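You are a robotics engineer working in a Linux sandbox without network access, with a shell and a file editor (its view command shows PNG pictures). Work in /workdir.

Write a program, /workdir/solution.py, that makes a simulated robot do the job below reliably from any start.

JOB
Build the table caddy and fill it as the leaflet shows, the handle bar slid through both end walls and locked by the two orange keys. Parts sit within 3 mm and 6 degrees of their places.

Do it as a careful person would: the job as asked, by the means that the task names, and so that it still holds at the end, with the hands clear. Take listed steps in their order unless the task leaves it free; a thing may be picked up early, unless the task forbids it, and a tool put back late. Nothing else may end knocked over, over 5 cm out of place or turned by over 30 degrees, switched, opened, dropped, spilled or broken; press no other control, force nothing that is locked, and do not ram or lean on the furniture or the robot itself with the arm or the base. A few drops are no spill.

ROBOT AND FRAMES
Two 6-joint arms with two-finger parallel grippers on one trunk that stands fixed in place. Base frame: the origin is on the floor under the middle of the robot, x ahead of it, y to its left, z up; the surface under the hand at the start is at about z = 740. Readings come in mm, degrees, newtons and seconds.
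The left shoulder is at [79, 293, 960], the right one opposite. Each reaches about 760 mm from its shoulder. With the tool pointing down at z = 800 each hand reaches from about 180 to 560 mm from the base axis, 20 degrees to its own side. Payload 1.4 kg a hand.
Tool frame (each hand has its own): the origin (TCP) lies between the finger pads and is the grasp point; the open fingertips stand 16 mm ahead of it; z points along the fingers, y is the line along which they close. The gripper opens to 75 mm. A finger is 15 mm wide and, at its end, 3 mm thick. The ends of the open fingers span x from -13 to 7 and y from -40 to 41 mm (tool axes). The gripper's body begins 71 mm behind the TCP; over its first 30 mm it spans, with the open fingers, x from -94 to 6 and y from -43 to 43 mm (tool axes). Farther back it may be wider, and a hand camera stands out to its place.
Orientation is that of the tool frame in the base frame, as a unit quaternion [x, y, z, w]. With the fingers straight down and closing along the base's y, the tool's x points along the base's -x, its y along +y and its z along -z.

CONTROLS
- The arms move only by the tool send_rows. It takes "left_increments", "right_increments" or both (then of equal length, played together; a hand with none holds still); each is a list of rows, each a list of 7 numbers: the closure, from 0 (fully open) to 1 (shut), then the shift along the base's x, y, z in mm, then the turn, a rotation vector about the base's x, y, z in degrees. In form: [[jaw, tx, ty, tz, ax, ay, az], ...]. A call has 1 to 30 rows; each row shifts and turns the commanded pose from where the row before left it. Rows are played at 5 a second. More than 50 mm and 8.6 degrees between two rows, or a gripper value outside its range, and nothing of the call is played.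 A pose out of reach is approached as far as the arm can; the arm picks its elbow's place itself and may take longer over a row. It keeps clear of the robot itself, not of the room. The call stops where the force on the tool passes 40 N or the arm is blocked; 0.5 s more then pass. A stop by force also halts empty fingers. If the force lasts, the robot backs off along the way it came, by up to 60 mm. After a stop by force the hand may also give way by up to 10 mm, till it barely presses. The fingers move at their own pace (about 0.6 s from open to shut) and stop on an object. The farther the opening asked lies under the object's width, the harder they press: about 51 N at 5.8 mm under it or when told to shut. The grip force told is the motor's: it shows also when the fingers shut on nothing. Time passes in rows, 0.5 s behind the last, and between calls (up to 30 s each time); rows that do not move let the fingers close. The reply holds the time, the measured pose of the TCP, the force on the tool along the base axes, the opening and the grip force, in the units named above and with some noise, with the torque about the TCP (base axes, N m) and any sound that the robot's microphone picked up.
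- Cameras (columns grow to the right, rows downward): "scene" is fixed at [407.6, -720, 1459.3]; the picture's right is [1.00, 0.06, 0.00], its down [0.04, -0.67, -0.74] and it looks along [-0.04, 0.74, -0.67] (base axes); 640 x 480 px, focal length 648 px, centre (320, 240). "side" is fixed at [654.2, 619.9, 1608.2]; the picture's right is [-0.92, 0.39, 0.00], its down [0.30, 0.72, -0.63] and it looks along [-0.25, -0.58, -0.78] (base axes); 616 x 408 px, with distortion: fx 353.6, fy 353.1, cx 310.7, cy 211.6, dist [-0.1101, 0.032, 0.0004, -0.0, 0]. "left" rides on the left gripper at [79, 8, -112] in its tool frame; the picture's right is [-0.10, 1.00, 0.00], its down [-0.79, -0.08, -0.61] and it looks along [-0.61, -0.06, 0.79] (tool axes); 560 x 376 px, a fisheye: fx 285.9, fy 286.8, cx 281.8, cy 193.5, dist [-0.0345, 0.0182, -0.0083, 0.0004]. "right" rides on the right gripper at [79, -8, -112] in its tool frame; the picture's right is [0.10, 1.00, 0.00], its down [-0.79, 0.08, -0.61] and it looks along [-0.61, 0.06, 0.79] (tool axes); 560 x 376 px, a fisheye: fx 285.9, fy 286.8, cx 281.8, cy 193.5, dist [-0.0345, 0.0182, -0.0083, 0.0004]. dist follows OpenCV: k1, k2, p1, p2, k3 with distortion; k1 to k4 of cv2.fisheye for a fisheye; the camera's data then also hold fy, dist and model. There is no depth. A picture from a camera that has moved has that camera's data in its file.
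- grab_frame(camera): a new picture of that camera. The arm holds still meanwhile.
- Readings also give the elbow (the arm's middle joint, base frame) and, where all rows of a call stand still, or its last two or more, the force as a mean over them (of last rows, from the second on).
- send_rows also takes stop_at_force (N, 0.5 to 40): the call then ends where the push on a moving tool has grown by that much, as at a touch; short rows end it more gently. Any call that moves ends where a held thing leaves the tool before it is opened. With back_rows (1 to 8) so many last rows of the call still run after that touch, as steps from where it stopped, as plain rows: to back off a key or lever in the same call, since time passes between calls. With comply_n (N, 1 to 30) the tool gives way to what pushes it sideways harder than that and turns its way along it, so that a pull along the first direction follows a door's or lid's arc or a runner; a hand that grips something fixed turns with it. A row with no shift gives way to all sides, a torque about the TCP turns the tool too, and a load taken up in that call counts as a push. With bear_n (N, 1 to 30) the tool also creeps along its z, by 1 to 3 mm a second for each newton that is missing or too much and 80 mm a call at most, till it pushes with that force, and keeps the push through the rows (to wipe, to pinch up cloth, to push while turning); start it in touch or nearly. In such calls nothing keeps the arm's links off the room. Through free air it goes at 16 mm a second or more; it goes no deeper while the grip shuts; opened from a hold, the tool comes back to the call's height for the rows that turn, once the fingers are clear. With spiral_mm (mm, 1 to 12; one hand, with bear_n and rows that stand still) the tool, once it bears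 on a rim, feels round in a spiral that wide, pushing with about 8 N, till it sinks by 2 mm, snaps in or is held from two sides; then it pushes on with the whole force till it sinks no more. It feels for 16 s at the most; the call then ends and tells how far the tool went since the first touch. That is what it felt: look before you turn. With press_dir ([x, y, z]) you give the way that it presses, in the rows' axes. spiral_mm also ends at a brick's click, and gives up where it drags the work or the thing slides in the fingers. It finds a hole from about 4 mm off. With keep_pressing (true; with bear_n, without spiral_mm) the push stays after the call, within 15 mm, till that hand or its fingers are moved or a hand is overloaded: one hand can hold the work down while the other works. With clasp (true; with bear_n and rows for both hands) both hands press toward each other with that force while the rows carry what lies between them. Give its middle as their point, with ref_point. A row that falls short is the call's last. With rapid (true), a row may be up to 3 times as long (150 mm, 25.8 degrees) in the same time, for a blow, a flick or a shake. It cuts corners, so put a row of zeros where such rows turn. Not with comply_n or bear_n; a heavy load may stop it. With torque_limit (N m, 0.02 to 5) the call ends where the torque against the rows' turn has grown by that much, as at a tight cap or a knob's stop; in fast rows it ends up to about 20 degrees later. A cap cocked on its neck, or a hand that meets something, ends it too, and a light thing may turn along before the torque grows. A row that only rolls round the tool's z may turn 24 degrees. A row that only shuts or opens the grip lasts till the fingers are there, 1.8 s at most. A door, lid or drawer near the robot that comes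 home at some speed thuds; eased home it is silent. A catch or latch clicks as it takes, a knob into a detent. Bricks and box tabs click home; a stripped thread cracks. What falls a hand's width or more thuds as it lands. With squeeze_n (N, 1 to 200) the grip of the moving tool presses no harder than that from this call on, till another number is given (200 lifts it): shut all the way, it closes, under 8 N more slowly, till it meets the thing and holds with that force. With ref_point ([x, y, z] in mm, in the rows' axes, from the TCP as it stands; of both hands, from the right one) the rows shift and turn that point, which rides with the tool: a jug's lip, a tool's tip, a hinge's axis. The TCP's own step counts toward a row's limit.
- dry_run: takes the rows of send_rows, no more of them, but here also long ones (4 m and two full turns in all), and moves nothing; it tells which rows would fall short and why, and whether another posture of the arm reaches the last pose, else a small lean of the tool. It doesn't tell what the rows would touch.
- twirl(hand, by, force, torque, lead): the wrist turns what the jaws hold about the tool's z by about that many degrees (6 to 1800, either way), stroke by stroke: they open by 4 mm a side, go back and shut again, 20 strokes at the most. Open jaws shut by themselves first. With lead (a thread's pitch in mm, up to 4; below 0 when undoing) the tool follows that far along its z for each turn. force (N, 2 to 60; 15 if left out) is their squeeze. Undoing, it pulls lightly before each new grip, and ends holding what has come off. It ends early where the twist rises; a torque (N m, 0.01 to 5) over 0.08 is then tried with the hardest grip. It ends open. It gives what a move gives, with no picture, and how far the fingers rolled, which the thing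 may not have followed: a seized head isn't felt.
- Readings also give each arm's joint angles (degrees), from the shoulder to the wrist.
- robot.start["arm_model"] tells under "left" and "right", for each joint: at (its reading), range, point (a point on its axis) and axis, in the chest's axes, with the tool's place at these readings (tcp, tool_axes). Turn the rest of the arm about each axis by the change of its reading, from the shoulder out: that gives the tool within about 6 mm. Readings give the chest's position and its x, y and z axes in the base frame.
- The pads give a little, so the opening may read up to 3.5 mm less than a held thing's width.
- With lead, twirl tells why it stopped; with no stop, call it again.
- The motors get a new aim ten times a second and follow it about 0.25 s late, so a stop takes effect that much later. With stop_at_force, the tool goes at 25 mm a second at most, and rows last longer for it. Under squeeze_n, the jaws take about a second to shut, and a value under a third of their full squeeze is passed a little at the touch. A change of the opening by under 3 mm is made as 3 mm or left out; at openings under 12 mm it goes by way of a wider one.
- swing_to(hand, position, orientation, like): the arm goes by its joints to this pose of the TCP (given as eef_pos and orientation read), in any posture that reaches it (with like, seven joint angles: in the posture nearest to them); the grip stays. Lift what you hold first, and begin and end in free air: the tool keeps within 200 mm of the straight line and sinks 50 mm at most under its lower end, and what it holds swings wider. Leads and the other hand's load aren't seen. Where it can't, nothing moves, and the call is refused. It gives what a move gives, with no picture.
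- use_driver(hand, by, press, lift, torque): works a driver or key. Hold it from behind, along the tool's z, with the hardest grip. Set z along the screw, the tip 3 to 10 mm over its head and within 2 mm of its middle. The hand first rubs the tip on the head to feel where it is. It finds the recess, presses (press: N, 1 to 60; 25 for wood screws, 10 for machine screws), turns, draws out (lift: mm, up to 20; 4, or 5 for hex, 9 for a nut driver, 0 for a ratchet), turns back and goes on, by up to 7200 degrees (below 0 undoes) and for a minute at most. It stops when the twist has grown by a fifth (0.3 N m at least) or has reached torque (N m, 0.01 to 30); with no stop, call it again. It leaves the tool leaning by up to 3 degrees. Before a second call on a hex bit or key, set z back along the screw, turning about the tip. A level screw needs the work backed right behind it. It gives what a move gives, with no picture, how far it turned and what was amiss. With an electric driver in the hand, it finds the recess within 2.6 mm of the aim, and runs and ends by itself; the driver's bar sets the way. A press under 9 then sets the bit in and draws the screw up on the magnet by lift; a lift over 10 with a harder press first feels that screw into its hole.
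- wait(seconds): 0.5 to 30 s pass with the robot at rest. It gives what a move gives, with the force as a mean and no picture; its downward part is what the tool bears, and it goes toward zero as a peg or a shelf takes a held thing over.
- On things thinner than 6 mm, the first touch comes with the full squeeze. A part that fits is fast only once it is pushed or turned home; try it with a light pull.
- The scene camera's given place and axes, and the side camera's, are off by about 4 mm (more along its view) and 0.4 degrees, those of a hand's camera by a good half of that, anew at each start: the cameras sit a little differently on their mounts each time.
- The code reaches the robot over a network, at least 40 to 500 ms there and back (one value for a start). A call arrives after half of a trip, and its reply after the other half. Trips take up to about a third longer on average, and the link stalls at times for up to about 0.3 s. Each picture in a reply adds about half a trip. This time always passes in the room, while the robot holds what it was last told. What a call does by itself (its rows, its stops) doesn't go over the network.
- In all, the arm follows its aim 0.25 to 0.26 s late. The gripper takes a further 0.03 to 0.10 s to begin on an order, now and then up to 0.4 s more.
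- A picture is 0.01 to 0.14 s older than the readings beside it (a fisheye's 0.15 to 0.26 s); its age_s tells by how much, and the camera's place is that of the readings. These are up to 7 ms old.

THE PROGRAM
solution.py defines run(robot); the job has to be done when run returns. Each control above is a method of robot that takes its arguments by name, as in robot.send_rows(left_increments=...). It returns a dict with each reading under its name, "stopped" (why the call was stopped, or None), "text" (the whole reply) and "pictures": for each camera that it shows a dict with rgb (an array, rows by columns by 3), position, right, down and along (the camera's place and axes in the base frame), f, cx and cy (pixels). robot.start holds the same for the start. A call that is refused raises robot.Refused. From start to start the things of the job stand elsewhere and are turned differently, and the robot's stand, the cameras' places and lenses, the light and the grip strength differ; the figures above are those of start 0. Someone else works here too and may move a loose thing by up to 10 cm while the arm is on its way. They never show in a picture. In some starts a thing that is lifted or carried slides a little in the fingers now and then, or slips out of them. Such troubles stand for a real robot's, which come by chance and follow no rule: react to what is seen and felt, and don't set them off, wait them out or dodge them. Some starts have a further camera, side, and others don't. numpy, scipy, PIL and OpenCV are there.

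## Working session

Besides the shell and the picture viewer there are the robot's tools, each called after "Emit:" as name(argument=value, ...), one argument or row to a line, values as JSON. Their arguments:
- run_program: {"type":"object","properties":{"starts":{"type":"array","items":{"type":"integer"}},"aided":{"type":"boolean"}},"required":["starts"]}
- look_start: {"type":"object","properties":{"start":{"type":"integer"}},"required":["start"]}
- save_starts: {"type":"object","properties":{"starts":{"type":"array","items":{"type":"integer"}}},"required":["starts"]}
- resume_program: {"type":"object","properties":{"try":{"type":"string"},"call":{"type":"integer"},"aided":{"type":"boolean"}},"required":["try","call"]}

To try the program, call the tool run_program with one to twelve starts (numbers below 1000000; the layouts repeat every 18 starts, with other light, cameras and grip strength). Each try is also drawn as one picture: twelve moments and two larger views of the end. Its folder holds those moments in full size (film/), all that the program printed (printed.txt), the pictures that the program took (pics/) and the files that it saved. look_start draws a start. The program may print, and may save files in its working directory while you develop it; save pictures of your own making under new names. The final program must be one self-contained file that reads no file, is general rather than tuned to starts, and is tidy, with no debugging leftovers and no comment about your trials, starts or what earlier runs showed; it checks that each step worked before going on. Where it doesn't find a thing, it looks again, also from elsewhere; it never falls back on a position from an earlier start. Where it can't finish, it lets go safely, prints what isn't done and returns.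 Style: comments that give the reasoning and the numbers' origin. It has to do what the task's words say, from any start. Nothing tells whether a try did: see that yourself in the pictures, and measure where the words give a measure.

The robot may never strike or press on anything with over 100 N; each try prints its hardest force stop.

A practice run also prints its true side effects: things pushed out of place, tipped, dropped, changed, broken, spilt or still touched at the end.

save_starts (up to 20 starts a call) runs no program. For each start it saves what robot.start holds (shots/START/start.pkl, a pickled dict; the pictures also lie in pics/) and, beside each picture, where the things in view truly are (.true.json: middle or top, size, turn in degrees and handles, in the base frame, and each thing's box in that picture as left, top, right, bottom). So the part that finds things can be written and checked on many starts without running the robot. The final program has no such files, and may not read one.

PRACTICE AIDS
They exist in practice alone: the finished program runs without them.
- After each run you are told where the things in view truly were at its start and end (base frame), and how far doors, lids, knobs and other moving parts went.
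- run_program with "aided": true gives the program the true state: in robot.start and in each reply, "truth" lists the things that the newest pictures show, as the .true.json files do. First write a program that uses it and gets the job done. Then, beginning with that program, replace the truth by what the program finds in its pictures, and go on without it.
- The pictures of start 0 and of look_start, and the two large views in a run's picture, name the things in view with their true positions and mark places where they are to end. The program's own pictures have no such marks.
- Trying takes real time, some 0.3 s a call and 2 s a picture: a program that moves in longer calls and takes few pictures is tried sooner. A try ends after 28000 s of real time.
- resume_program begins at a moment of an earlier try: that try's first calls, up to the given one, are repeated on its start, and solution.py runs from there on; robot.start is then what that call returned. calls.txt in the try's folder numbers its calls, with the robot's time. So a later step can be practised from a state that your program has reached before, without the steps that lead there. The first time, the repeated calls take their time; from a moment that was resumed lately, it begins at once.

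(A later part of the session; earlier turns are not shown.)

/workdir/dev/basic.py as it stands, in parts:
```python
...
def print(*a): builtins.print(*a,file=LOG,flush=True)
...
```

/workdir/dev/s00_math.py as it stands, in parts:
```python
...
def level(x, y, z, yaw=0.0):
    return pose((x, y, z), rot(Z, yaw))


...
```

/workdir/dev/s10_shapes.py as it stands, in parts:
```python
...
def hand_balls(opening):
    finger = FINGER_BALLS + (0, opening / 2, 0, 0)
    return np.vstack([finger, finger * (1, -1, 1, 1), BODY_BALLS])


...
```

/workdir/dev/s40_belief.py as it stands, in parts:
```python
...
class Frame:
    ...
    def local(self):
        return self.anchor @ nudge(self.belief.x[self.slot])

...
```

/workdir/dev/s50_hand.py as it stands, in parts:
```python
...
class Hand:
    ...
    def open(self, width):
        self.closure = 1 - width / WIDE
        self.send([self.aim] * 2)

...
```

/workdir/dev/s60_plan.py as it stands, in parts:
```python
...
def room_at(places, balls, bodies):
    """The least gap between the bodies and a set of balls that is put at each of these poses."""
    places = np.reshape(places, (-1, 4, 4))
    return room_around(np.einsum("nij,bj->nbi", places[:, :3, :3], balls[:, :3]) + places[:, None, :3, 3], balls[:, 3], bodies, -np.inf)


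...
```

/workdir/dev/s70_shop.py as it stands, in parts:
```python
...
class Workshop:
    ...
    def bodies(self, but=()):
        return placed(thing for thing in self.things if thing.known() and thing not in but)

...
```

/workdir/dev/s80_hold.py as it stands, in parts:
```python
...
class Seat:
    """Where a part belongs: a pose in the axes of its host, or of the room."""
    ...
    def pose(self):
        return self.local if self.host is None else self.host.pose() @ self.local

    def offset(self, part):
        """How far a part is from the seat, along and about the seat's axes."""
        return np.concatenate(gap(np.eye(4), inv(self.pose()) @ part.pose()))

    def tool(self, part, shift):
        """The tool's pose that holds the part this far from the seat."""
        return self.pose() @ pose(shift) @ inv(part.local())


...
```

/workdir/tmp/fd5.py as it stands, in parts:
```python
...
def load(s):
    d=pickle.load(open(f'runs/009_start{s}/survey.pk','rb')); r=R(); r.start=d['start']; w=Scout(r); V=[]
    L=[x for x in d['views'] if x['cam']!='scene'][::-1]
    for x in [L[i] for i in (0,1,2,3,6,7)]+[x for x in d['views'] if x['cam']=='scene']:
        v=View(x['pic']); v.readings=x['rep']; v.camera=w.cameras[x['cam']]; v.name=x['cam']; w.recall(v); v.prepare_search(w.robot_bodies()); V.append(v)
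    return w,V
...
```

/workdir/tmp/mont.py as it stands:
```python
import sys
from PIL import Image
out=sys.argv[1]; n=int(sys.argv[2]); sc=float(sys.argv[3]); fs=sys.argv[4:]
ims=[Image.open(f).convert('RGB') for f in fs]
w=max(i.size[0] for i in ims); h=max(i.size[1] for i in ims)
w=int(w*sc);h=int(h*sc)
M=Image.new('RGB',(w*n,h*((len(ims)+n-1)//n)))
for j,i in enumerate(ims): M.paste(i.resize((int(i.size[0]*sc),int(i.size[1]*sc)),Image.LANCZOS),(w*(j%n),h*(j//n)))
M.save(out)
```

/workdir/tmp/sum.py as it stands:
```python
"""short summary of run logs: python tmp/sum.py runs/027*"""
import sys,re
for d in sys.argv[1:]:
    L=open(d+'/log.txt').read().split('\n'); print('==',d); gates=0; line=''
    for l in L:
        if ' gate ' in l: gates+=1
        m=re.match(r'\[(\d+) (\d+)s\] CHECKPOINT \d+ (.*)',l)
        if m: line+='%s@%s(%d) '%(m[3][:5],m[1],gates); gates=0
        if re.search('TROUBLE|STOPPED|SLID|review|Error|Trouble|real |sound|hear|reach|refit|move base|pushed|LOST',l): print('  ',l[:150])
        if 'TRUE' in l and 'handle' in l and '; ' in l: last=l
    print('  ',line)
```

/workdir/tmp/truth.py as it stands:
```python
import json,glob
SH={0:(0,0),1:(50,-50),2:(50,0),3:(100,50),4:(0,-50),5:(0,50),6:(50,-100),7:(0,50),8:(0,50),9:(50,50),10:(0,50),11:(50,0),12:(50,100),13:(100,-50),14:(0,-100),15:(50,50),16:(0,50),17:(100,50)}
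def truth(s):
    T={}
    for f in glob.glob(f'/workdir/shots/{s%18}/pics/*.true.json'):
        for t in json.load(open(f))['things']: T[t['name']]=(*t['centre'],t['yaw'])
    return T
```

```bash
cd /workdir; python tmp/sum.py runs/027_start{3,2,6,7}; for s in 3 6; do echo; grep -v "CHECKP\|guess\|site " runs/027_start$s/log.txt | grep -v "^  File\|^    \|~~~" | tail -32 | cut -c1-200; done
```

```text
== runs/027_start3
   [20 28s] move base left [-26.  -68.7   9.5] [-1.  0.  0.] [376.5  92. ] -45.0 23
   [190 336s]    SLID [ 1.08 -0.05  0.56  0.05 -1.81  0.06]
   [250 425s]    refit pepper shaker 0.41 0.58
   [250 425s]    refit pepper shaker 0.41 0.46
   [286 483s]    refit sauce bottle 0.44 0.44
   [286 483s]    refit sauce bottle 0.44 0.46
   [288 485s]    SLID [-2.95  0.18 -0.16  0.09  0.88  0.03]
   [332 538s] TROUBLE the sauce bottle doesn't sit at its place
   [345 566s] TROUBLE no free way for the left hand F [0.5, 0.0, -1.1]
   [346 570s] TROUBLE no free way for the left hand F [0.3, -1.0, -0.8]
   [347 575s] TROUBLE no free way for the left hand F [1.0, -0.5, -0.2]
   [348 580s] TROUBLE no free way for the left hand F [0.1, -0.5, -0.7]
       raise Trouble(f"no free way for the {hand.side} hand")
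   s50_hand.Trouble: no free way for the left hand
   [348 580s] real 651 s
   surve@20(0) base@38(0) side @71(1) tabbe@98(1) side @127(1) cross@169(2) salt @232(1) peppe@272(1) failu@348(1) 
== runs/027_start2
   [20 24s] move base left [-26.  -68.7   9.5] [-1.  0.  0.] [361.5  74. ] -59.99999999999999 9
   [71 121s]    refit side wall 0.49 0.49
   [71 121s]    refit side wall 0.49 0.48
   [94 153s]    SLID [ 0.1  -0.06  6.87 -0.02  0.77  0.02]
   [129 202s]    refit side wall 0.43 0.47
   [129 202s]    refit side wall 0.43 0.46
   [251 388s]    refit pepper shaker 0.36 0.38
   [251 388s]    refit pepper shaker 0.36 0.2
   [262 401s]    refit pepper shaker 0.38 0.38
   [262 401s]    refit pepper shaker 0.38 0.31
   [271 410s]    refit pepper shaker 0.33 0.4
   [271 410s]    refit pepper shaker 0.33 0.14
   [282 421s]    refit pepper shaker 0.37 0.37
   [282 421s]    refit pepper shaker 0.37 0.37
   [293 435s] TROUBLE the pepper shaker doesn't sit at its place
   [309 470s] TROUBLE no free way for the left hand F [1.9, -1.0, -1.7]
   [317 485s]    refit pepper shaker 0.45 0.53
   [317 485s]    refit pepper shaker 0.45 0.49
   [319 487s]    SLID [ 5.83 -0.05  0.52 -0.06 -1.95 -0.01]
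   [346 522s] TROUBLE the pepper shaker doesn't sit at its place
   [418 627s]    refit sauce bottle 0.43 0.49
   [418 627s]    refit sauce bottle 0.43 0.56
   [420 630s]    SLID [-2.21 -0.04 -1.17 -0.26 -0.54 -0.03]
   [568 854s]    refit end wall 0.48 0.44
   [568 854s]    refit end wall 0.48 0.42
   [687 1011s] pushed -5.2 [ 0.36  0.13  0.88 -0.07  0.25  0.01] [ -1.71   0.32 124.6 ] 1.0 1.2
   [731 1077s] pushed 1.9 [-0.44 -0.27  1.72  0.09  0.06 -0.18] [ -0.05   0.52 124.74] 1.6 0.7
   [744 1098s] review 0.8 [0.15 0.2  0.09 0.33 0.07 0.11]
   [746 1107s] real 1418 s
   surve@20(0) base@39(0) side @71(1) tabbe@106(1) side @145(1) cross@182(2) salt @218(1) peppe@402(3) sauce@435(1) musta@480(1) end w@521(2) end w@568(2) handl@653(2) key@694(1) key@738(1) centr@744(0) 
== runs/027_start6
   [20 27s] move base right [ 30.  -68.7   9.5] [ 1. -0.  0.] [321. -34.] -104.99999999999999 17
   [84 179s]    refit side wall 0.49 0.59
   [84 179s]    refit side wall 0.49 0.61
   [137 279s]    refit side wall 0.48 0.48
   [137 279s]    refit side wall 0.48 0.48
   [199 377s] TROUBLE the cross divider doesn't go home
   [240 433s] TROUBLE the cross divider doesn't go home
   [282 490s] TROUBLE the cross divider doesn't go home
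   [322 544s] TROUBLE the cross divider doesn't go home
   [360 596s] TROUBLE the cross divider doesn't go home
       raise Trouble(f"the {part.name} doesn't go home")
   s50_hand.Trouble: the cross divider doesn't go home
   [360 596s] real 891 s
   surve@20(0) base@56(0) side @86(1) tabbe@117(1) side @150(1) failu@360(10) 
== runs/027_start7
   [20 24s] move base left [ 30.  -68.7   9.5] [-1.  0.  0.] [280. 110.] 0.0 34
   [291 443s] TROUBLE the pepper shaker doesn't sit at its place
   [305 463s] TROUBLE no free way for the left hand F [0.1, 0.1, -1.9]
   [315 480s]    SLID [ 0.17 -0.16 -2.04 -0.05 -0.34 -0.02]
   [657 948s] pushed 6.7 [ 0.61 -0.38  0.71  0.06  0.09 -0.06] [ -1.44  -0.58 124.78] 1.0 1.1
   [703 1034s] pushed -2.4 [ 0.54  0.44  1.53 -0.17 -0.1  -0.3 ] [  0.76  -0.43 124.79] 0.4 2.0
   [716 1056s] review -0.4 [0.14 0.27 0.09 0.44 0.06 0.12]
   [718 1065s] real 1413 s
   surve@20(0) base@59(0) side @90(1) tabbe@136(2) side @172(1) cross@212(2) salt @251(1) peppe@335(2) sauce@392(1) musta@446(1) end w@492(2) end w@533(2) handl@617(2) key@664(1) key@710(1) centr@716(0) 

[286 483s]    refit sauce bottle 0.44 0.46
[288 485s]   look l leftra:100 rightr:78 base:91 sidewa:85 tabbed:52 sidewa:79 crossd:21 endwal:77 endwal:89 saltsh:80 pepper:53 sauceb:5 mustar:60 handle:85 | ERR sauce bottle [0.7 0.3 0.2] tilt 0/1
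[288 485s]    SLID [-2.95  0.18 -0.16  0.09  0.88  0.03]
[291 490s] gate 48 [-0.13  0.33 51.32  0.2   0.21  0.14] [-0.81  0.36 42.13  0.09  0.08 -0.16] F [0.1, 0.1, 0.8]
[295 495s]   look r leftra:99 rightr:100 keyblo:99 base:100 sidewa:67 tabbed:76 sidewa:76 crossd:61 endwal:83 saltsh:66 pepper:52 sauceb:69 handle:93 key:100 key:93 | ERR sauce bottle [0.8 1.6 0.9] ti
[297 497s]   look l leftra:92 rightr:74 base:100 sidewa:73 tabbed:37 sidewa:72 crossd:53 endwal:76 endwal:85 saltsh:66 pepper:45 sauceb:30 mustar:72 handle:90 | ERR sauce bottle [0.8 1.3 0.5] tilt 1/1
[301 502s] down [ 0.33  1.84 -0.41  0.41 -0.04  0.09] F [-1.5, 0.0, 5.5]
[305 506s]   look r leftra:99 rightr:100 keyblo:99 base:100 sidewa:70 tabbed:57 sidewa:74 crossd:62 endwal:83 saltsh:75 pepper:60 sauceb:58 handle:90 key:100 key:100 | ERR sauce bottle [1.  0.4 0.5] t
[307 508s]   look l leftra:93 rightr:72 base:100 sidewa:75 tabbed:34 sidewa:74 crossd:53 endwal:71 endwal:80 saltsh:71 pepper:51 sauceb:28 mustar:69 handle:92 | ERR sauce bottle [1.2 1.8 0.3] tilt 1/0
[308 511s] down [ 0.32  1.23 -1.02  0.21 -0.1   0.08] F [-1.6, 0.6, 7.6]
[313 515s]   look r leftra:99 rightr:100 keyblo:99 base:100 sidewa:71 tabbed:71 sidewa:74 crossd:61 endwal:91 saltsh:72 pepper:52 sauceb:69 handle:89 key:100 key:97 | ERR sauce bottle [1.5 1.3 0.3] ti
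[315 517s]   look l leftra:95 rightr:74 base:100 sidewa:74 tabbed:39 sidewa:79 crossd:66 endwal:69 endwal:82 saltsh:67 pepper:51 sauceb:33 mustar:66 handle:92 | ERR sauce bottle [ 1.6  1.7 -0.1] tilt 
[317 520s] down [ 0.76  1.38 -0.73  0.26 -0.27  0.03] F [-1.8, 0.2, 5.7]
[322 525s]   look r leftra:98 rightr:100 keyblo:99 base:100 sidewa:66 tabbed:66 sidewa:69 crossd:59 endwal:75 saltsh:75 pepper:52 sauceb:69 handle:89 key:98 key:97 | ERR sauce bottle [1.1 1.2 1.2] til
[324 527s]   look l leftra:100 rightr:72 base:96 sidewa:72 tabbed:41 sidewa:80 crossd:64 endwal:73 endwal:87 saltsh:72 pepper:47 sauceb:33 mustar:72 handle:89 | ERR sauce bottle [0.8 1.  0.5] tilt 1/0
[325 530s] down [ 0.89  1.17 -0.81 -0.   -0.11  0.09] F [-1.8, 0.3, 7.0]
[330 536s]   look l leftra:90 rightr:72 base:96 sidewa:69 tabbed:30 sidewa:83 crossd:42 endwal:80 endwal:90 saltsh:69 pepper:70 sauceb:39 mustar:77 handle:96 
[332 538s]   look r leftra:98 rightr:100 keyblo:99 base:100 sidewa:70 tabbed:66 sidewa:80 crossd:62 endwal:58 saltsh:69 pepper:52 sauceb:90 mustar:94 handle:89 key:98 key:100 
[332 538s] checked sauce bottle [1.79 1.8  0.   0.   0.   0.  ]
[332 538s] TROUBLE the sauce bottle doesn't sit at its place
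[334 541s] sauce bottle left [ 0.    0.   91.95] [ 0.  0. -1.]
[338 547s]   look l leftra:100 rightr:79 base:90 sidewa:100 tabbed:81 sidewa:71 crossd:50 endwal:70 endwal:98 saltsh:85 pepper:59 sauceb:46 handle:81 
[341 551s]   look l leftra:100 rightr:74 base:96 sidewa:100 tabbed:81 sidewa:66 crossd:46 endwal:86 endwal:84 saltsh:80 pepper:39 sauceb:59 handle:84 
[343 556s]    shut 28.9
[345 566s] TROUBLE no free way for the left hand F [0.5, 0.0, -1.1]
[346 570s] TROUBLE no free way for the left hand F [0.3, -1.0, -0.8]
[347 575s] TROUBLE no free way for the left hand F [1.0, -0.5, -0.2]
[348 580s] TROUBLE no free way for the left hand F [0.1, -0.5, -0.7]
[348 580s] Traceback (most recent call last):
s50_hand.Trouble: no free way for the left hand

[348 580s] real 651 s

[299 515s]   look r leftra:96 rightr:97 keyblo:89 base:100 sidewa:52 tabbed:93 sidewa:67 crossd:100 endwal:73 saltsh:42 sauceb:100 handle:76 key:82 key:76 | ERR cross divider [-0.1 -0.3 -0.5] tilt 0/0
[301 519s] gate 26 [ 0.25  0.67 29.97 -0.1   0.06 -0.11] [-0.69 -0.01 21.73 -0.09  0.05  0.06] F [-0.4, 0.3, 1.3]
[304 523s]   look l leftra:100 rightr:89 keyblo:100 base:87 sidewa:64 tabbed:92 sidewa:69 saltsh:41 sauceb:50 mustar:75 handle:85 key:87 key:73 crossd:96 | ERR cross divider [-0.  -0.7 -0.1] tilt 0/0
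[308 528s]   look r leftra:98 rightr:95 keyblo:91 base:96 sidewa:55 tabbed:93 sidewa:75 crossd:91 endwal:72 saltsh:50 sauceb:100 handle:80 key:88 key:93 | ERR cross divider [ 0.1 -1.  -0.3] tilt 0/0
[308 528s] home [ 0.2   0.1   4.29  0.21 -0.26 -0.03]
[311 531s]   look l leftra:100 rightr:89 keyblo:98 base:93 sidewa:65 tabbed:90 sidewa:71 crossd:93 saltsh:40 sauceb:52 mustar:78 handle:87 key:77 key:68 | ERR cross divider [-0.3  0.4  0. ] tilt 1/0
[315 536s]   look r leftra:100 rightr:95 keyblo:93 base:100 sidewa:51 tabbed:94 sidewa:77 crossd:91 endwal:74 saltsh:35 sauceb:100 handle:79 key:84 key:86 | ERR cross divider [-0.2  0.1 -0.1] tilt 1/0
[315 536s] home [-0.04  0.04  4.12  0.08 -0.46 -0.18]
[318 540s]   look l leftra:100 rightr:88 keyblo:98 base:88 sidewa:66 tabbed:90 sidewa:71 saltsh:41 sauceb:52 mustar:77 handle:89 key:87 key:68 crossd:93 | ERR cross divider [0.8 0.6 0.4] tilt 1/0
[322 544s]   look r leftra:98 rightr:98 keyblo:93 base:96 sidewa:41 tabbed:94 sidewa:73 crossd:91 endwal:74 saltsh:42 sauceb:100 handle:80 key:87 key:91 | ERR cross divider [ 0.8 -0.1  0. ] tilt 1/0
[322 544s] home [ 0.01 -0.17  4.   -0.15 -0.38 -0.14]
[322 544s] TROUBLE the cross divider doesn't go home
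[328 556s]   look l leftra:96 rightr:91 keyblo:72 base:91 sidewa:56 tabbed:97 sidewa:71 endwal:100 endwal:54 saltsh:43 sauceb:48 mustar:73 key:80 key:65 crossd:98 handle:27 | ERR cross divider [ 0.4 -
[330 558s]   look r leftra:95 rightr:98 keyblo:93 base:98 sidewa:40 tabbed:90 sidewa:68 crossd:97 endwal:78 saltsh:50 sauceb:50 handle:75 key:85 key:83 | ERR cross divider [-0.6 -0.5 -0.4] tilt 0/0
[332 562s] gate 48 [ 0.88 -0.16 51.7   0.1  -0.01  0.03] [ 0.01  0.2  43.32 -0.08  0.12  0.19] F [0.2, 0.8, 0.7]
[335 565s]   look l leftra:100 rightr:93 keyblo:97 base:90 sidewa:58 tabbed:95 sidewa:78 endwal:42 saltsh:41 sauceb:53 mustar:68 handle:89 key:87 key:75 crossd:97 | ERR cross divider [ 0.1 -0.3 -0. ] 
[337 567s]   look r leftra:96 rightr:98 keyblo:91 base:100 sidewa:50 tabbed:93 sidewa:70 crossd:97 endwal:73 saltsh:42 sauceb:30 handle:74 key:84 key:74 | ERR cross divider [ 0.1 -0.3  0.1] tilt 0/0
[339 571s] gate 26 [ 0.33 -0.7  30.55 -0.11 -0.01  0.1 ] [-1.39  0.5  21.55  0.21  0.07 -0.1 ] F [-2.3, -0.9, 0.8]
[342 575s]   look l leftra:98 rightr:87 keyblo:92 base:92 sidewa:64 tabbed:90 sidewa:75 saltsh:46 sauceb:50 mustar:69 handle:89 key:77 key:73 crossd:92 | ERR cross divider [-0.1 -1.  -0.1] tilt 0/0
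[346 580s]   look r leftra:100 rightr:93 keyblo:91 base:85 sidewa:42 tabbed:94 sidewa:72 crossd:91 endwal:74 saltsh:35 sauceb:100 handle:76 key:90 key:93 | ERR cross divider [-0.1  0.2  0. ] tilt 1/0
[346 580s] home [ 0.02  0.23  3.96  0.15 -0.37 -0.19]
[349 583s]   look l leftra:100 rightr:91 keyblo:97 base:89 sidewa:64 tabbed:93 sidewa:70 saltsh:46 sauceb:51 mustar:69 handle:90 key:85 key:75 crossd:92 | ERR cross divider [0.9 0.5 0.5] tilt 1/0
[353 588s]   look r leftra:98 rightr:98 keyblo:90 base:80 sidewa:40 tabbed:90 sidewa:70 crossd:94 endwal:70 saltsh:35 sauceb:100 handle:77 key:89 key:92 | ERR cross divider [0.9 0.  0.2] tilt 1/0
[353 588s] home [ 0.08 -0.07  3.84 -0.15 -0.32 -0.15]
[356 592s]   look l leftra:98 rightr:84 keyblo:95 base:91 sidewa:65 tabbed:92 sidewa:73 saltsh:47 sauceb:48 mustar:72 handle:86 key:72 key:75 crossd:93 | ERR cross divider [0.9 0.5 0.8] tilt 1/0
[360 596s]   look r leftra:98 rightr:98 keyblo:94 base:82 sidewa:35 tabbed:94 sidewa:73 crossd:91 endwal:73 saltsh:40 sauceb:100 handle:79 key:93 key:81 | ERR cross divider [0.2 0.  0.4] tilt 1/0
[360 596s] home [ 0.24 -0.03  3.57 -0.27 -0.26 -0.1 ]
[360 596s] TROUBLE the cross divider doesn't go home
[360 596s] Traceback (most recent call last):
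s50_hand.Trouble: the cross divider doesn't go home

[360 596s] real 891 s
```

```bash
cd /workdir; grep -v "CHECKP\|guess\|site " runs/027_start6/log.txt | sed -n '/^\[150/,/^\[199/p' | cut -c1-250 | sed 's/look \(.\).*|/look \1/' ; python tmp/mont.py tmp/m.png 2 0.85 runs/027_start6/ov/{356,360}.png
```

```text
[150 297s]   look r leftra:100 rightr:18 base:99 sidewa:80 tabbed:90 sidewa:50 crossd:95 endwal:80 saltsh:72 pepper:67 
[150 297s] checked side wall [-0.07  0.06 -0.11  0.11  0.06 -0.09]
[150 297s] TRUE caddy base [323 -34 746] y74.0 t0; side wall [377 -49 772] y-106.0 t0; side wall [269 -18 772] y74.0 t0; 
[150 297s] cross divider right [-30.39   0.    43.9 ] [ 0.14 -0.   -0.99]
[155 310s]   look r rightr:100 base:96 sidewa:68 tabbed:60 sidewa:94 endwal:49 endwal:72 handle:93 
[159 315s]   look r rightr:100 base:94 sidewa:77 tabbed:71 crossd:15 endwal:56 handle:91 
[162 320s]    shut 5.1
[168 336s]   look l ERR cross divider [ 0.2  0.3 -0.5] tilt 0/0
[170 339s]   look r ERR cross divider [ 0.1  0.2 -0.4] tilt 0/0
[172 343s] gate 48 [-0.24  0.39 52.39  0.16  0.03 -0.05] [-0.03  0.01 42.42 -0.02  0.05  0.01] F [-0.7, -0.2, -0.2]
[175 346s]   look l ERR cross divider [ 0.7  0.7 -0.3] tilt 0/0
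[177 348s]   look r ERR cross divider [ 0.7  0.6 -0.2] tilt 0/0
[178 351s] gate 26 [-0.24 -0.42 29.19  0.    0.16  0.04] [-0.37 -0.33 21.9   0.03  0.07  0.08] F [-0.4, 0.5, 0.4]
[181 355s]   look l ERR cross divider [0.1 0.9 0.4] tilt 1/0
[185 360s]   look r ERR cross divider [0.2 0.3 0.1] tilt 1/0
[185 360s] home [ 0.46 -0.78  3.9  -0.41 -0.25 -0.09]
[188 363s]   look l ERR cross divider [-0.1  1.   0.2] tilt 1/0
[192 368s]   look r ERR cross divider [ 0.  -0.4  0. ] tilt 1/1
[192 368s] home [ 0.34 -0.46  3.97 -0.2  -0.48 -0.07]
[195 372s]   look l ERR cross divider [-0.3  0.4  0.7] tilt 1/0
[199 377s]   look r ERR cross divider [ 0.  -0.   0.7] tilt 1/1
```

View /workdir/tmp/m.png

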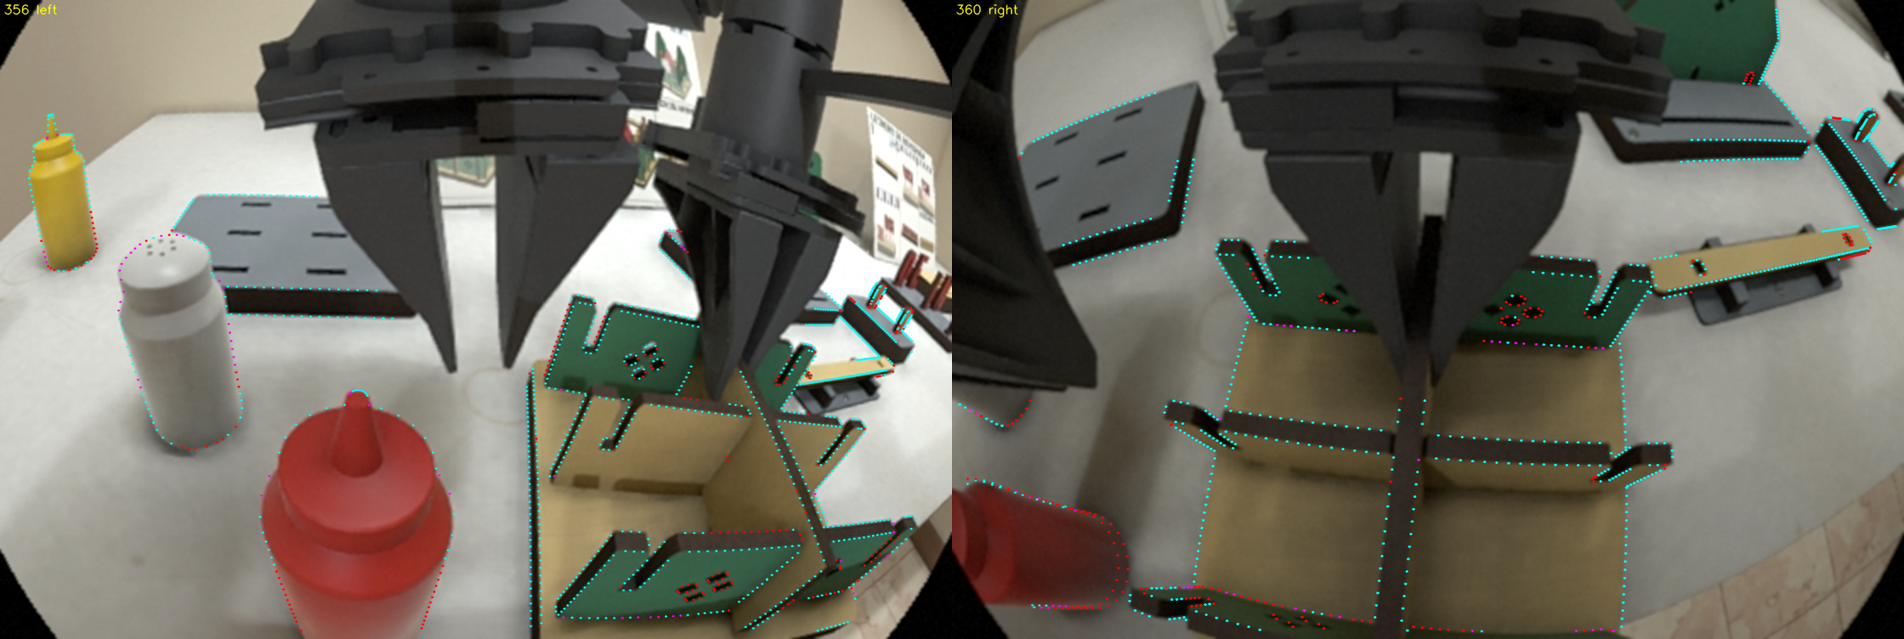

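```bash
cd /workdir; export OMP_NUM_THREADS=1; cat > tmp/q.py <<'E'
import sys; sys.path.insert(0,'dev')
from harness import *
w,n=pickle.load(open('runs/027_start6/ck/360.pk','rb'))
h=w.hands[1]; T=inv(h.pose())
for wall in w.walls:
    print(put(T@wall.pose(),[(x,y,48) for x in (-6,6) for y in (-3,3)]).round(1).tolist())
print('grip',inv(h.load.local())[:3].round(2))
print('room',room_at(h.pose(),hand_balls(h.opening),w.bodies([h.load])),room_at(h.pose(),hand_balls(14),w.bodies([h.load])))
s=Seat(w.base,level(0,0,0,90)@w.cross.turns[0]); print(s.offset(h.load))
for t in w.cross.turns:
    s=Seat(w.base,level(0,0,0,90)@t); print(room_at(s.tool(h.load,0*Z),hand_balls(14),w.bodies([h.load])))
E
python tmp/q.py; ls runs/006_start4/*.pkl | head -40; cat tmp/pk.py
```

```text
[[87.5, 6.1, 12.0], [81.6, 6.1, 11.1], [87.5, -5.9, 11.9], [81.5, -5.9, 10.9]]
[[26.3, -5.7, 2.2], [32.2, -5.7, 3.2], [26.3, 6.3, 2.4], [32.2, 6.3, 3.3]]
[[-29.2, -5.7, -6.7], [-23.2, -5.7, -5.8], [-29.1, 6.3, -6.6], [-23.2, 6.3, -5.6]]
grip [[  0.99  -0.     0.15 -29.35]
 [  0.    -1.    -0.    -0.01]
 [  0.15   0.    -0.99  42.6 ]]
room [3.55] [3.53]
[ -0.24   0.03   3.57   0.41  -0.43 179.9 ]
[1.54]
[1.57]
runs/006_start4/bar0.pkl
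runs/006_start4/bar1.pkl
runs/006_start4/bar2.pkl
runs/006_start4/bar3.pkl
runs/006_start4/bot0.pkl
runs/006_start4/cbase0.pkl
runs/006_start4/cbase1.pkl
runs/006_start4/cross0.pkl
runs/006_start4/cross1.pkl
runs/006_start4/cross2.pkl
runs/006_start4/cross_held.pkl
runs/006_start4/cross_open.pkl
runs/006_start4/cross_pre.pkl
runs/006_start4/cross_shut.pkl
runs/006_start4/erack0.pkl
runs/006_start4/erack1.pkl
runs/006_start4/grip0.pkl
runs/006_start4/grip1.pkl
runs/006_start4/grip2.pkl
runs/006_start4/grip2r.pkl
runs/006_start4/grip3.pkl
runs/006_start4/grip3r.pkl
runs/006_start4/key0.pkl
runs/006_start4/key1.pkl
runs/006_start4/keyh0.pkl
runs/006_start4/keyh1.pkl
runs/006_start4/keyh2.pkl
runs/006_start4/keyh_held.pkl
runs/006_start4/keyh_open.pkl
runs/006_start4/keyh_pre.pkl
runs/006_start4/keyh_shut.pkl
runs/006_start4/sideb0.pkl
runs/006_start4/sideb1.pkl
runs/006_start4/sideb2.pkl
runs/006_start4/sideb_held.pkl
runs/006_start4/sideb_open.pkl
runs/006_start4/sideb_pre.pkl
runs/006_start4/sideb_shut.pkl
runs/006_start4/srack0.pkl
runs/006_start4/srack1.pkl
import sys,pickle
from PIL import Image
out=sys.argv[1]; n=int(sys.argv[2]); sc=float(sys.argv[3]); fs=sys.argv[4:]
ims=[Image.fromarray(pickle.load(open(f,'rb'))['pic']['rgb']).rotate(180) for f in fs]
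w=int(560*sc);h=int(376*sc)
M=Image.new('RGB',(w*n,h*((len(ims)+n-1)//n)))
for j,i in enumerate(ims): M.paste(i.resize((w,h),Image.LANCZOS),(w*(j%n),h*(j//n)))
M.save(out)
```

```bash
cd /workdir; for s in 2 7; do grep "TRUE" runs/027_start$s/log.txt | tail -1 | cut -c1-600; done; for s in 2 7 3; do echo; grep "down \|checked .*\(shaker\|bottle\)\|ERR .*\(shaker\|bottle\)" runs/027_start$s/log.txt | sed 's/look \(.\).*| ERR/\1/; s/tilt.*//; s/ F .*//' | awk '{$2=""; print}' | cut -c1-75 | paste -sd' ' | sed 's/\(checked[^]]*]\)/\1\n/g; s/\[[0-9]* //g; s/ shaker\| bottle//g' | sed 's/ \(salt\|pepper\|sauce\|mustard\) \[/[/g' | cut -c1-700; done
```

```text
[744 1098s] TRUE caddy base [361  73 746] y121.0 t0; side w [0, 56, 26]; side w [0, -56, 26]; tabbed [0, 0, 26]; cross  [0, 0, 30]; end wa [-56, 0, 75]; end wa [56, 0, 75]; handle [-1, 0, 131]; orange [-63, 0, 140]; orange [61, 1, 140]; salt s [28, 27, 46]; pepper [-28, 27, 46]; sauce  [29, -29, 57]; mustar [-27, -28, 57];
[716 1056s] TRUE caddy base [285 105 746] y180.0 t0; side w [0, 56, 26]; side w [0, -56, 26]; tabbed [0, 0, 26]; cross  [0, 0, 30]; end wa [-56, 1, 75]; end wa [56, 0, 75]; handle [-1, 1, 131]; orange [-63, 1, 140]; orange [62, 1, 140]; salt s [28, 29, 46]; pepper [-29, 27, 46]; sauce  [29, -28, 57]; mustar [-27, -28, 57];

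 r salt 0.4 0.1 -0.1]  l salt 0.5 -0.5 -0.2]  r[0.6 0.2 0.3]  l salt 0.8 0. -0.1]  down 0.2 -0.42 -0.29 0.07 0.01 -0.1 ]  checked[0.25 0.57 0. 0. 0. 0. ]
  r pepper 2. -1.8 -1.7]  l pepper 1.7 -0.4 -1.5]  r pepper 2.5 -0.1 0.7]  l pepper 1.4 0.2 -1. ]  down 5.01 0.1 1.37 0. -1.01 0.23]  r pepper 1.5 0.2 -0. ]  l pepper 0.5 0.9 -0.7]  down 7.66 0.15 2.25 0.19 -1.75 -0.56]  r pepper 2.6 0. -0.3]  l pepper 1.4 0.6 -0.3]  down 5.97 -0.05 2.59 0.13 -1.3 -0.38]  r[1.3 0.5 0.1]  l pepper 0.9 0.5 -0.1]  down 5.43 -0.17 1.94 0.07 -1.48 -0.38]  checked pepper 5.43 -0.17 0. 0. 0. 0. ]
  r[-0. 0.7 -0.3]  l[0.3 1.2 0.8]  r[-0. 0.1 0.8]  l[0.1 0.6 0.7]  down 2.08 -0.06 -1.04 -0.06 -0.56 -0.17]  r[0.6 1.3 0.9]  l[-0.4 0.9 0.5]  down [-0.26 0.17 -0.42 0.07 -0.08 0.09]  checked[-0.9 2.13 0. 0. 0. 0. ]
  r[-0. 0.8 -1. ]  l pepper 0.9 -0.6 0.8]  r pepper 0.1 -0.8 -0. ]  l[-0.4 0.3 -0.3]  down [-1.64 0.43 -0.36 -0.12 0.14 0.07]  r[-0.1 -1.2 -0.5]  l pepper 0.2 -0.6 -0.7]  down [-1.74 0.46 0.05 -0. 0.28 0.13]  r pepper 0.6 0.7 -1.8]  l pepper 0.1 -0.7 -1.3]  down [-0.76 -0. 0.17 -0.06 -0. 0.09]  checked pepper 0.2 -0.14 0. 0. 0. 0. ]
  r[0.8 0.6 0.6]  l sauce 0.3 -0.1 -0.1]  r[0.3 0.3 0.1]  l sauce 0.8 -0.2 -0.1]  down [-0.43 1. -0.43 0.18 0.1 0.04]  checked[0.69 0.57 0. 0. 0. 0. ]
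  r mustard 0.5 -0.4 0.5]  l[-0. -0.1 -0.1]  r[1.2 0. 1.1]  l[-0.1 0.3 0. ]  down [-1.99 0.65 -0.66 0.07 0.21 -0.06]  r[1.7 0.3 0.6]  l[-0.3 0.3 -0.5]  down [-0.74 0.1 -0.8 0.09 -0.08 -0.01]  checked[-0.65 0.43 0. 0. 0. 0. ]


 l[-2.3 -0.5 1.1]  r salt 0.4 0.5 -0.1]  l salt 0.3 -0.3 -0.3]  r salt 0.9 -0.9 0.3]  l salt 1.3 -1.1 -0.5]  down [-0.39 -0.65 0.68 0.08 0.07 -0.29]  checked salt 1.44 -0.52 0. 0. 0. 0. ]
  r pepper 1.4 -0.8 1.8]  l pepper 0.4 -0.3 -0.8]  r pepper 0.7 -0.4 -0.9]  l pepper 0.9 -0.2 -0.5]  down 0.7 0.56 -0.43 0.21 0. -0.03]  checked[2.55 0.14 0. 0. 0. 0. ]
  r pepper 1.1 -0.8 -0.3]  l pepper 0.7 0. -1.6]  r pepper 2. 0.9 -0.5]  l pepper 1.6 0.4 -2.1]  down 0. 0.42 0.68 -0.01 0.08 0.03]  checked pepper 1.56 -0.02 0. 0. 0. 0. ]
  r[-0.3 -0.9 -0.2]  l[-0.2 -1.2 -0.3]  r sauce 0.2 -0.7 -0. ]  l sauce 0.1 -0.7 -0. ]  down [-1.35 -1.71 -0.52 -0.25 0.29 -0.12]  r sauce 0.3 -1.6 -0. ]  l[-0. -0.8 -0.4]  down [-2.62 -1.91 -0.35 -0.25 0.44 -0.07]  r[-0.8 -1.1 0.4]  l sauce 0.3 -1. 0.4]  down [-0.64 -0.69 -0.4 0.07 0.07 0.08]  checked[-0.21 -0.74 0. 0. 0. 0. ]
  r[0.3 1.1 0.1]  l[0.1 0.1 0.6]  r[-0.5 -0.3 0.2]  l[-0.4 0.1 0.1]  down [-0.78 1.07 -0.66 0.31 0.12 -0.13]  r mustard 0.1 -0.2 -0.5]  l[-0.2 -0.4 0.6]  down [-0.87 2.3 -0.53 0.48 0.09 -0.16]  r[-0.2 -0.7 0.2]  l[-0.3 0. -0.1]  down [-0.79 0.76 -0.38 0.14 0.01 -0.18]  checked mustard 0.88 -0.43 0. 0. 0. 0. ]


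 r salt 1.5 2.8 -1.9]  l salt 0.5 0.8 -0.5]  r salt 0.1 -0.1 -0.6]  l[-0.7 1. -1.6]  down 1.67 -1.76 0.71 -0.46 -0.54 -0.01]  r[-0.1 1.2 -1.1]  l[-0.4 0.7 -0.5]  down 3.9 -1.6 0.56 -0.27 -1.01 -0.19]  r salt 0.7 1.3 -1.4]  l[0.3 0.7 0.1]  down 1.72 -0.05 0.48 -0.07 -0.43 -0.24]  r[-0.6 0.2 -0.2]  l[-0.2 0.5 -0.2]  down 2.35 -1.16 0.44 -0.48 -0.93 -0.12]  checked salt 0.87 -0.92 0. 0. 0. 0. ]
  r[1.2 0.4 0.5]  l[-0. -0.2 0.6]  r pepper 0.4 0.8 -0.4]  l pepper 0.2 0.3 -0.1]  down [-0.56 -0.2 -0.67 0.07 0.17 -0.04]  checked[0.34 0.34 0. 0. 0. 0. ]
  r[0.6 0.3 0.3]  l[0.7 0.3 0.2]  r[0.8 1.6 0.9]  l[0.8 1.3 0.5]  down 0.33 1.84 -0.41 0.41 -0.04 0.09]  r[1. 0.4 0.5]  l[1.2 1.8 0.3]  down 0.32 1.23 -1.02 0.21 -0.1 0.08]  r[1.5 1.3 0.3]  l sauce 1.6 1.7 -0.1]  down 0.76 1.38 -0.73 0.26 -0.27 0.03]  r[1.1 1.2 1.2]  l[0.8 1. 0.5]  down 0.89 1.17 -0.81 -0. -0.11 0.09]  checked[1.79 1.8 0. 0. 0. 0. ]
```

```bash
cd /workdir; ls runs/027_start2/ov | tr '\n' ' ' | cut -c200-700; python tmp/mont.py tmp/m.png 2 0.85 runs/027_start2/ov/{251,253}.png runs/027_start7/ov/{289,291}.png
```

```text
 171.png 173.png 180.png 182.png 186.png 189.png 199.png 201.png 208.png 210.png 216.png 218.png 224.png 228.png 231.png 242.png 244.png 251.png 253.png 262.png 264.png 271.png 273.png 282.png 284.png 291.png 293.png 299.png 303.png 317.png 319.png 327.png 329.png 334.png 336.png 344.png 346.png 352.png 357.png 365.png 367.png 372.png 374.png 382.png 384.png 390.png 392.png 400.png 402.png 406.png 410.png 418.png 420.png 425.png 427.png 433.png 435.png 439.png 442.png 450.png 452.png 459.png 461.
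```

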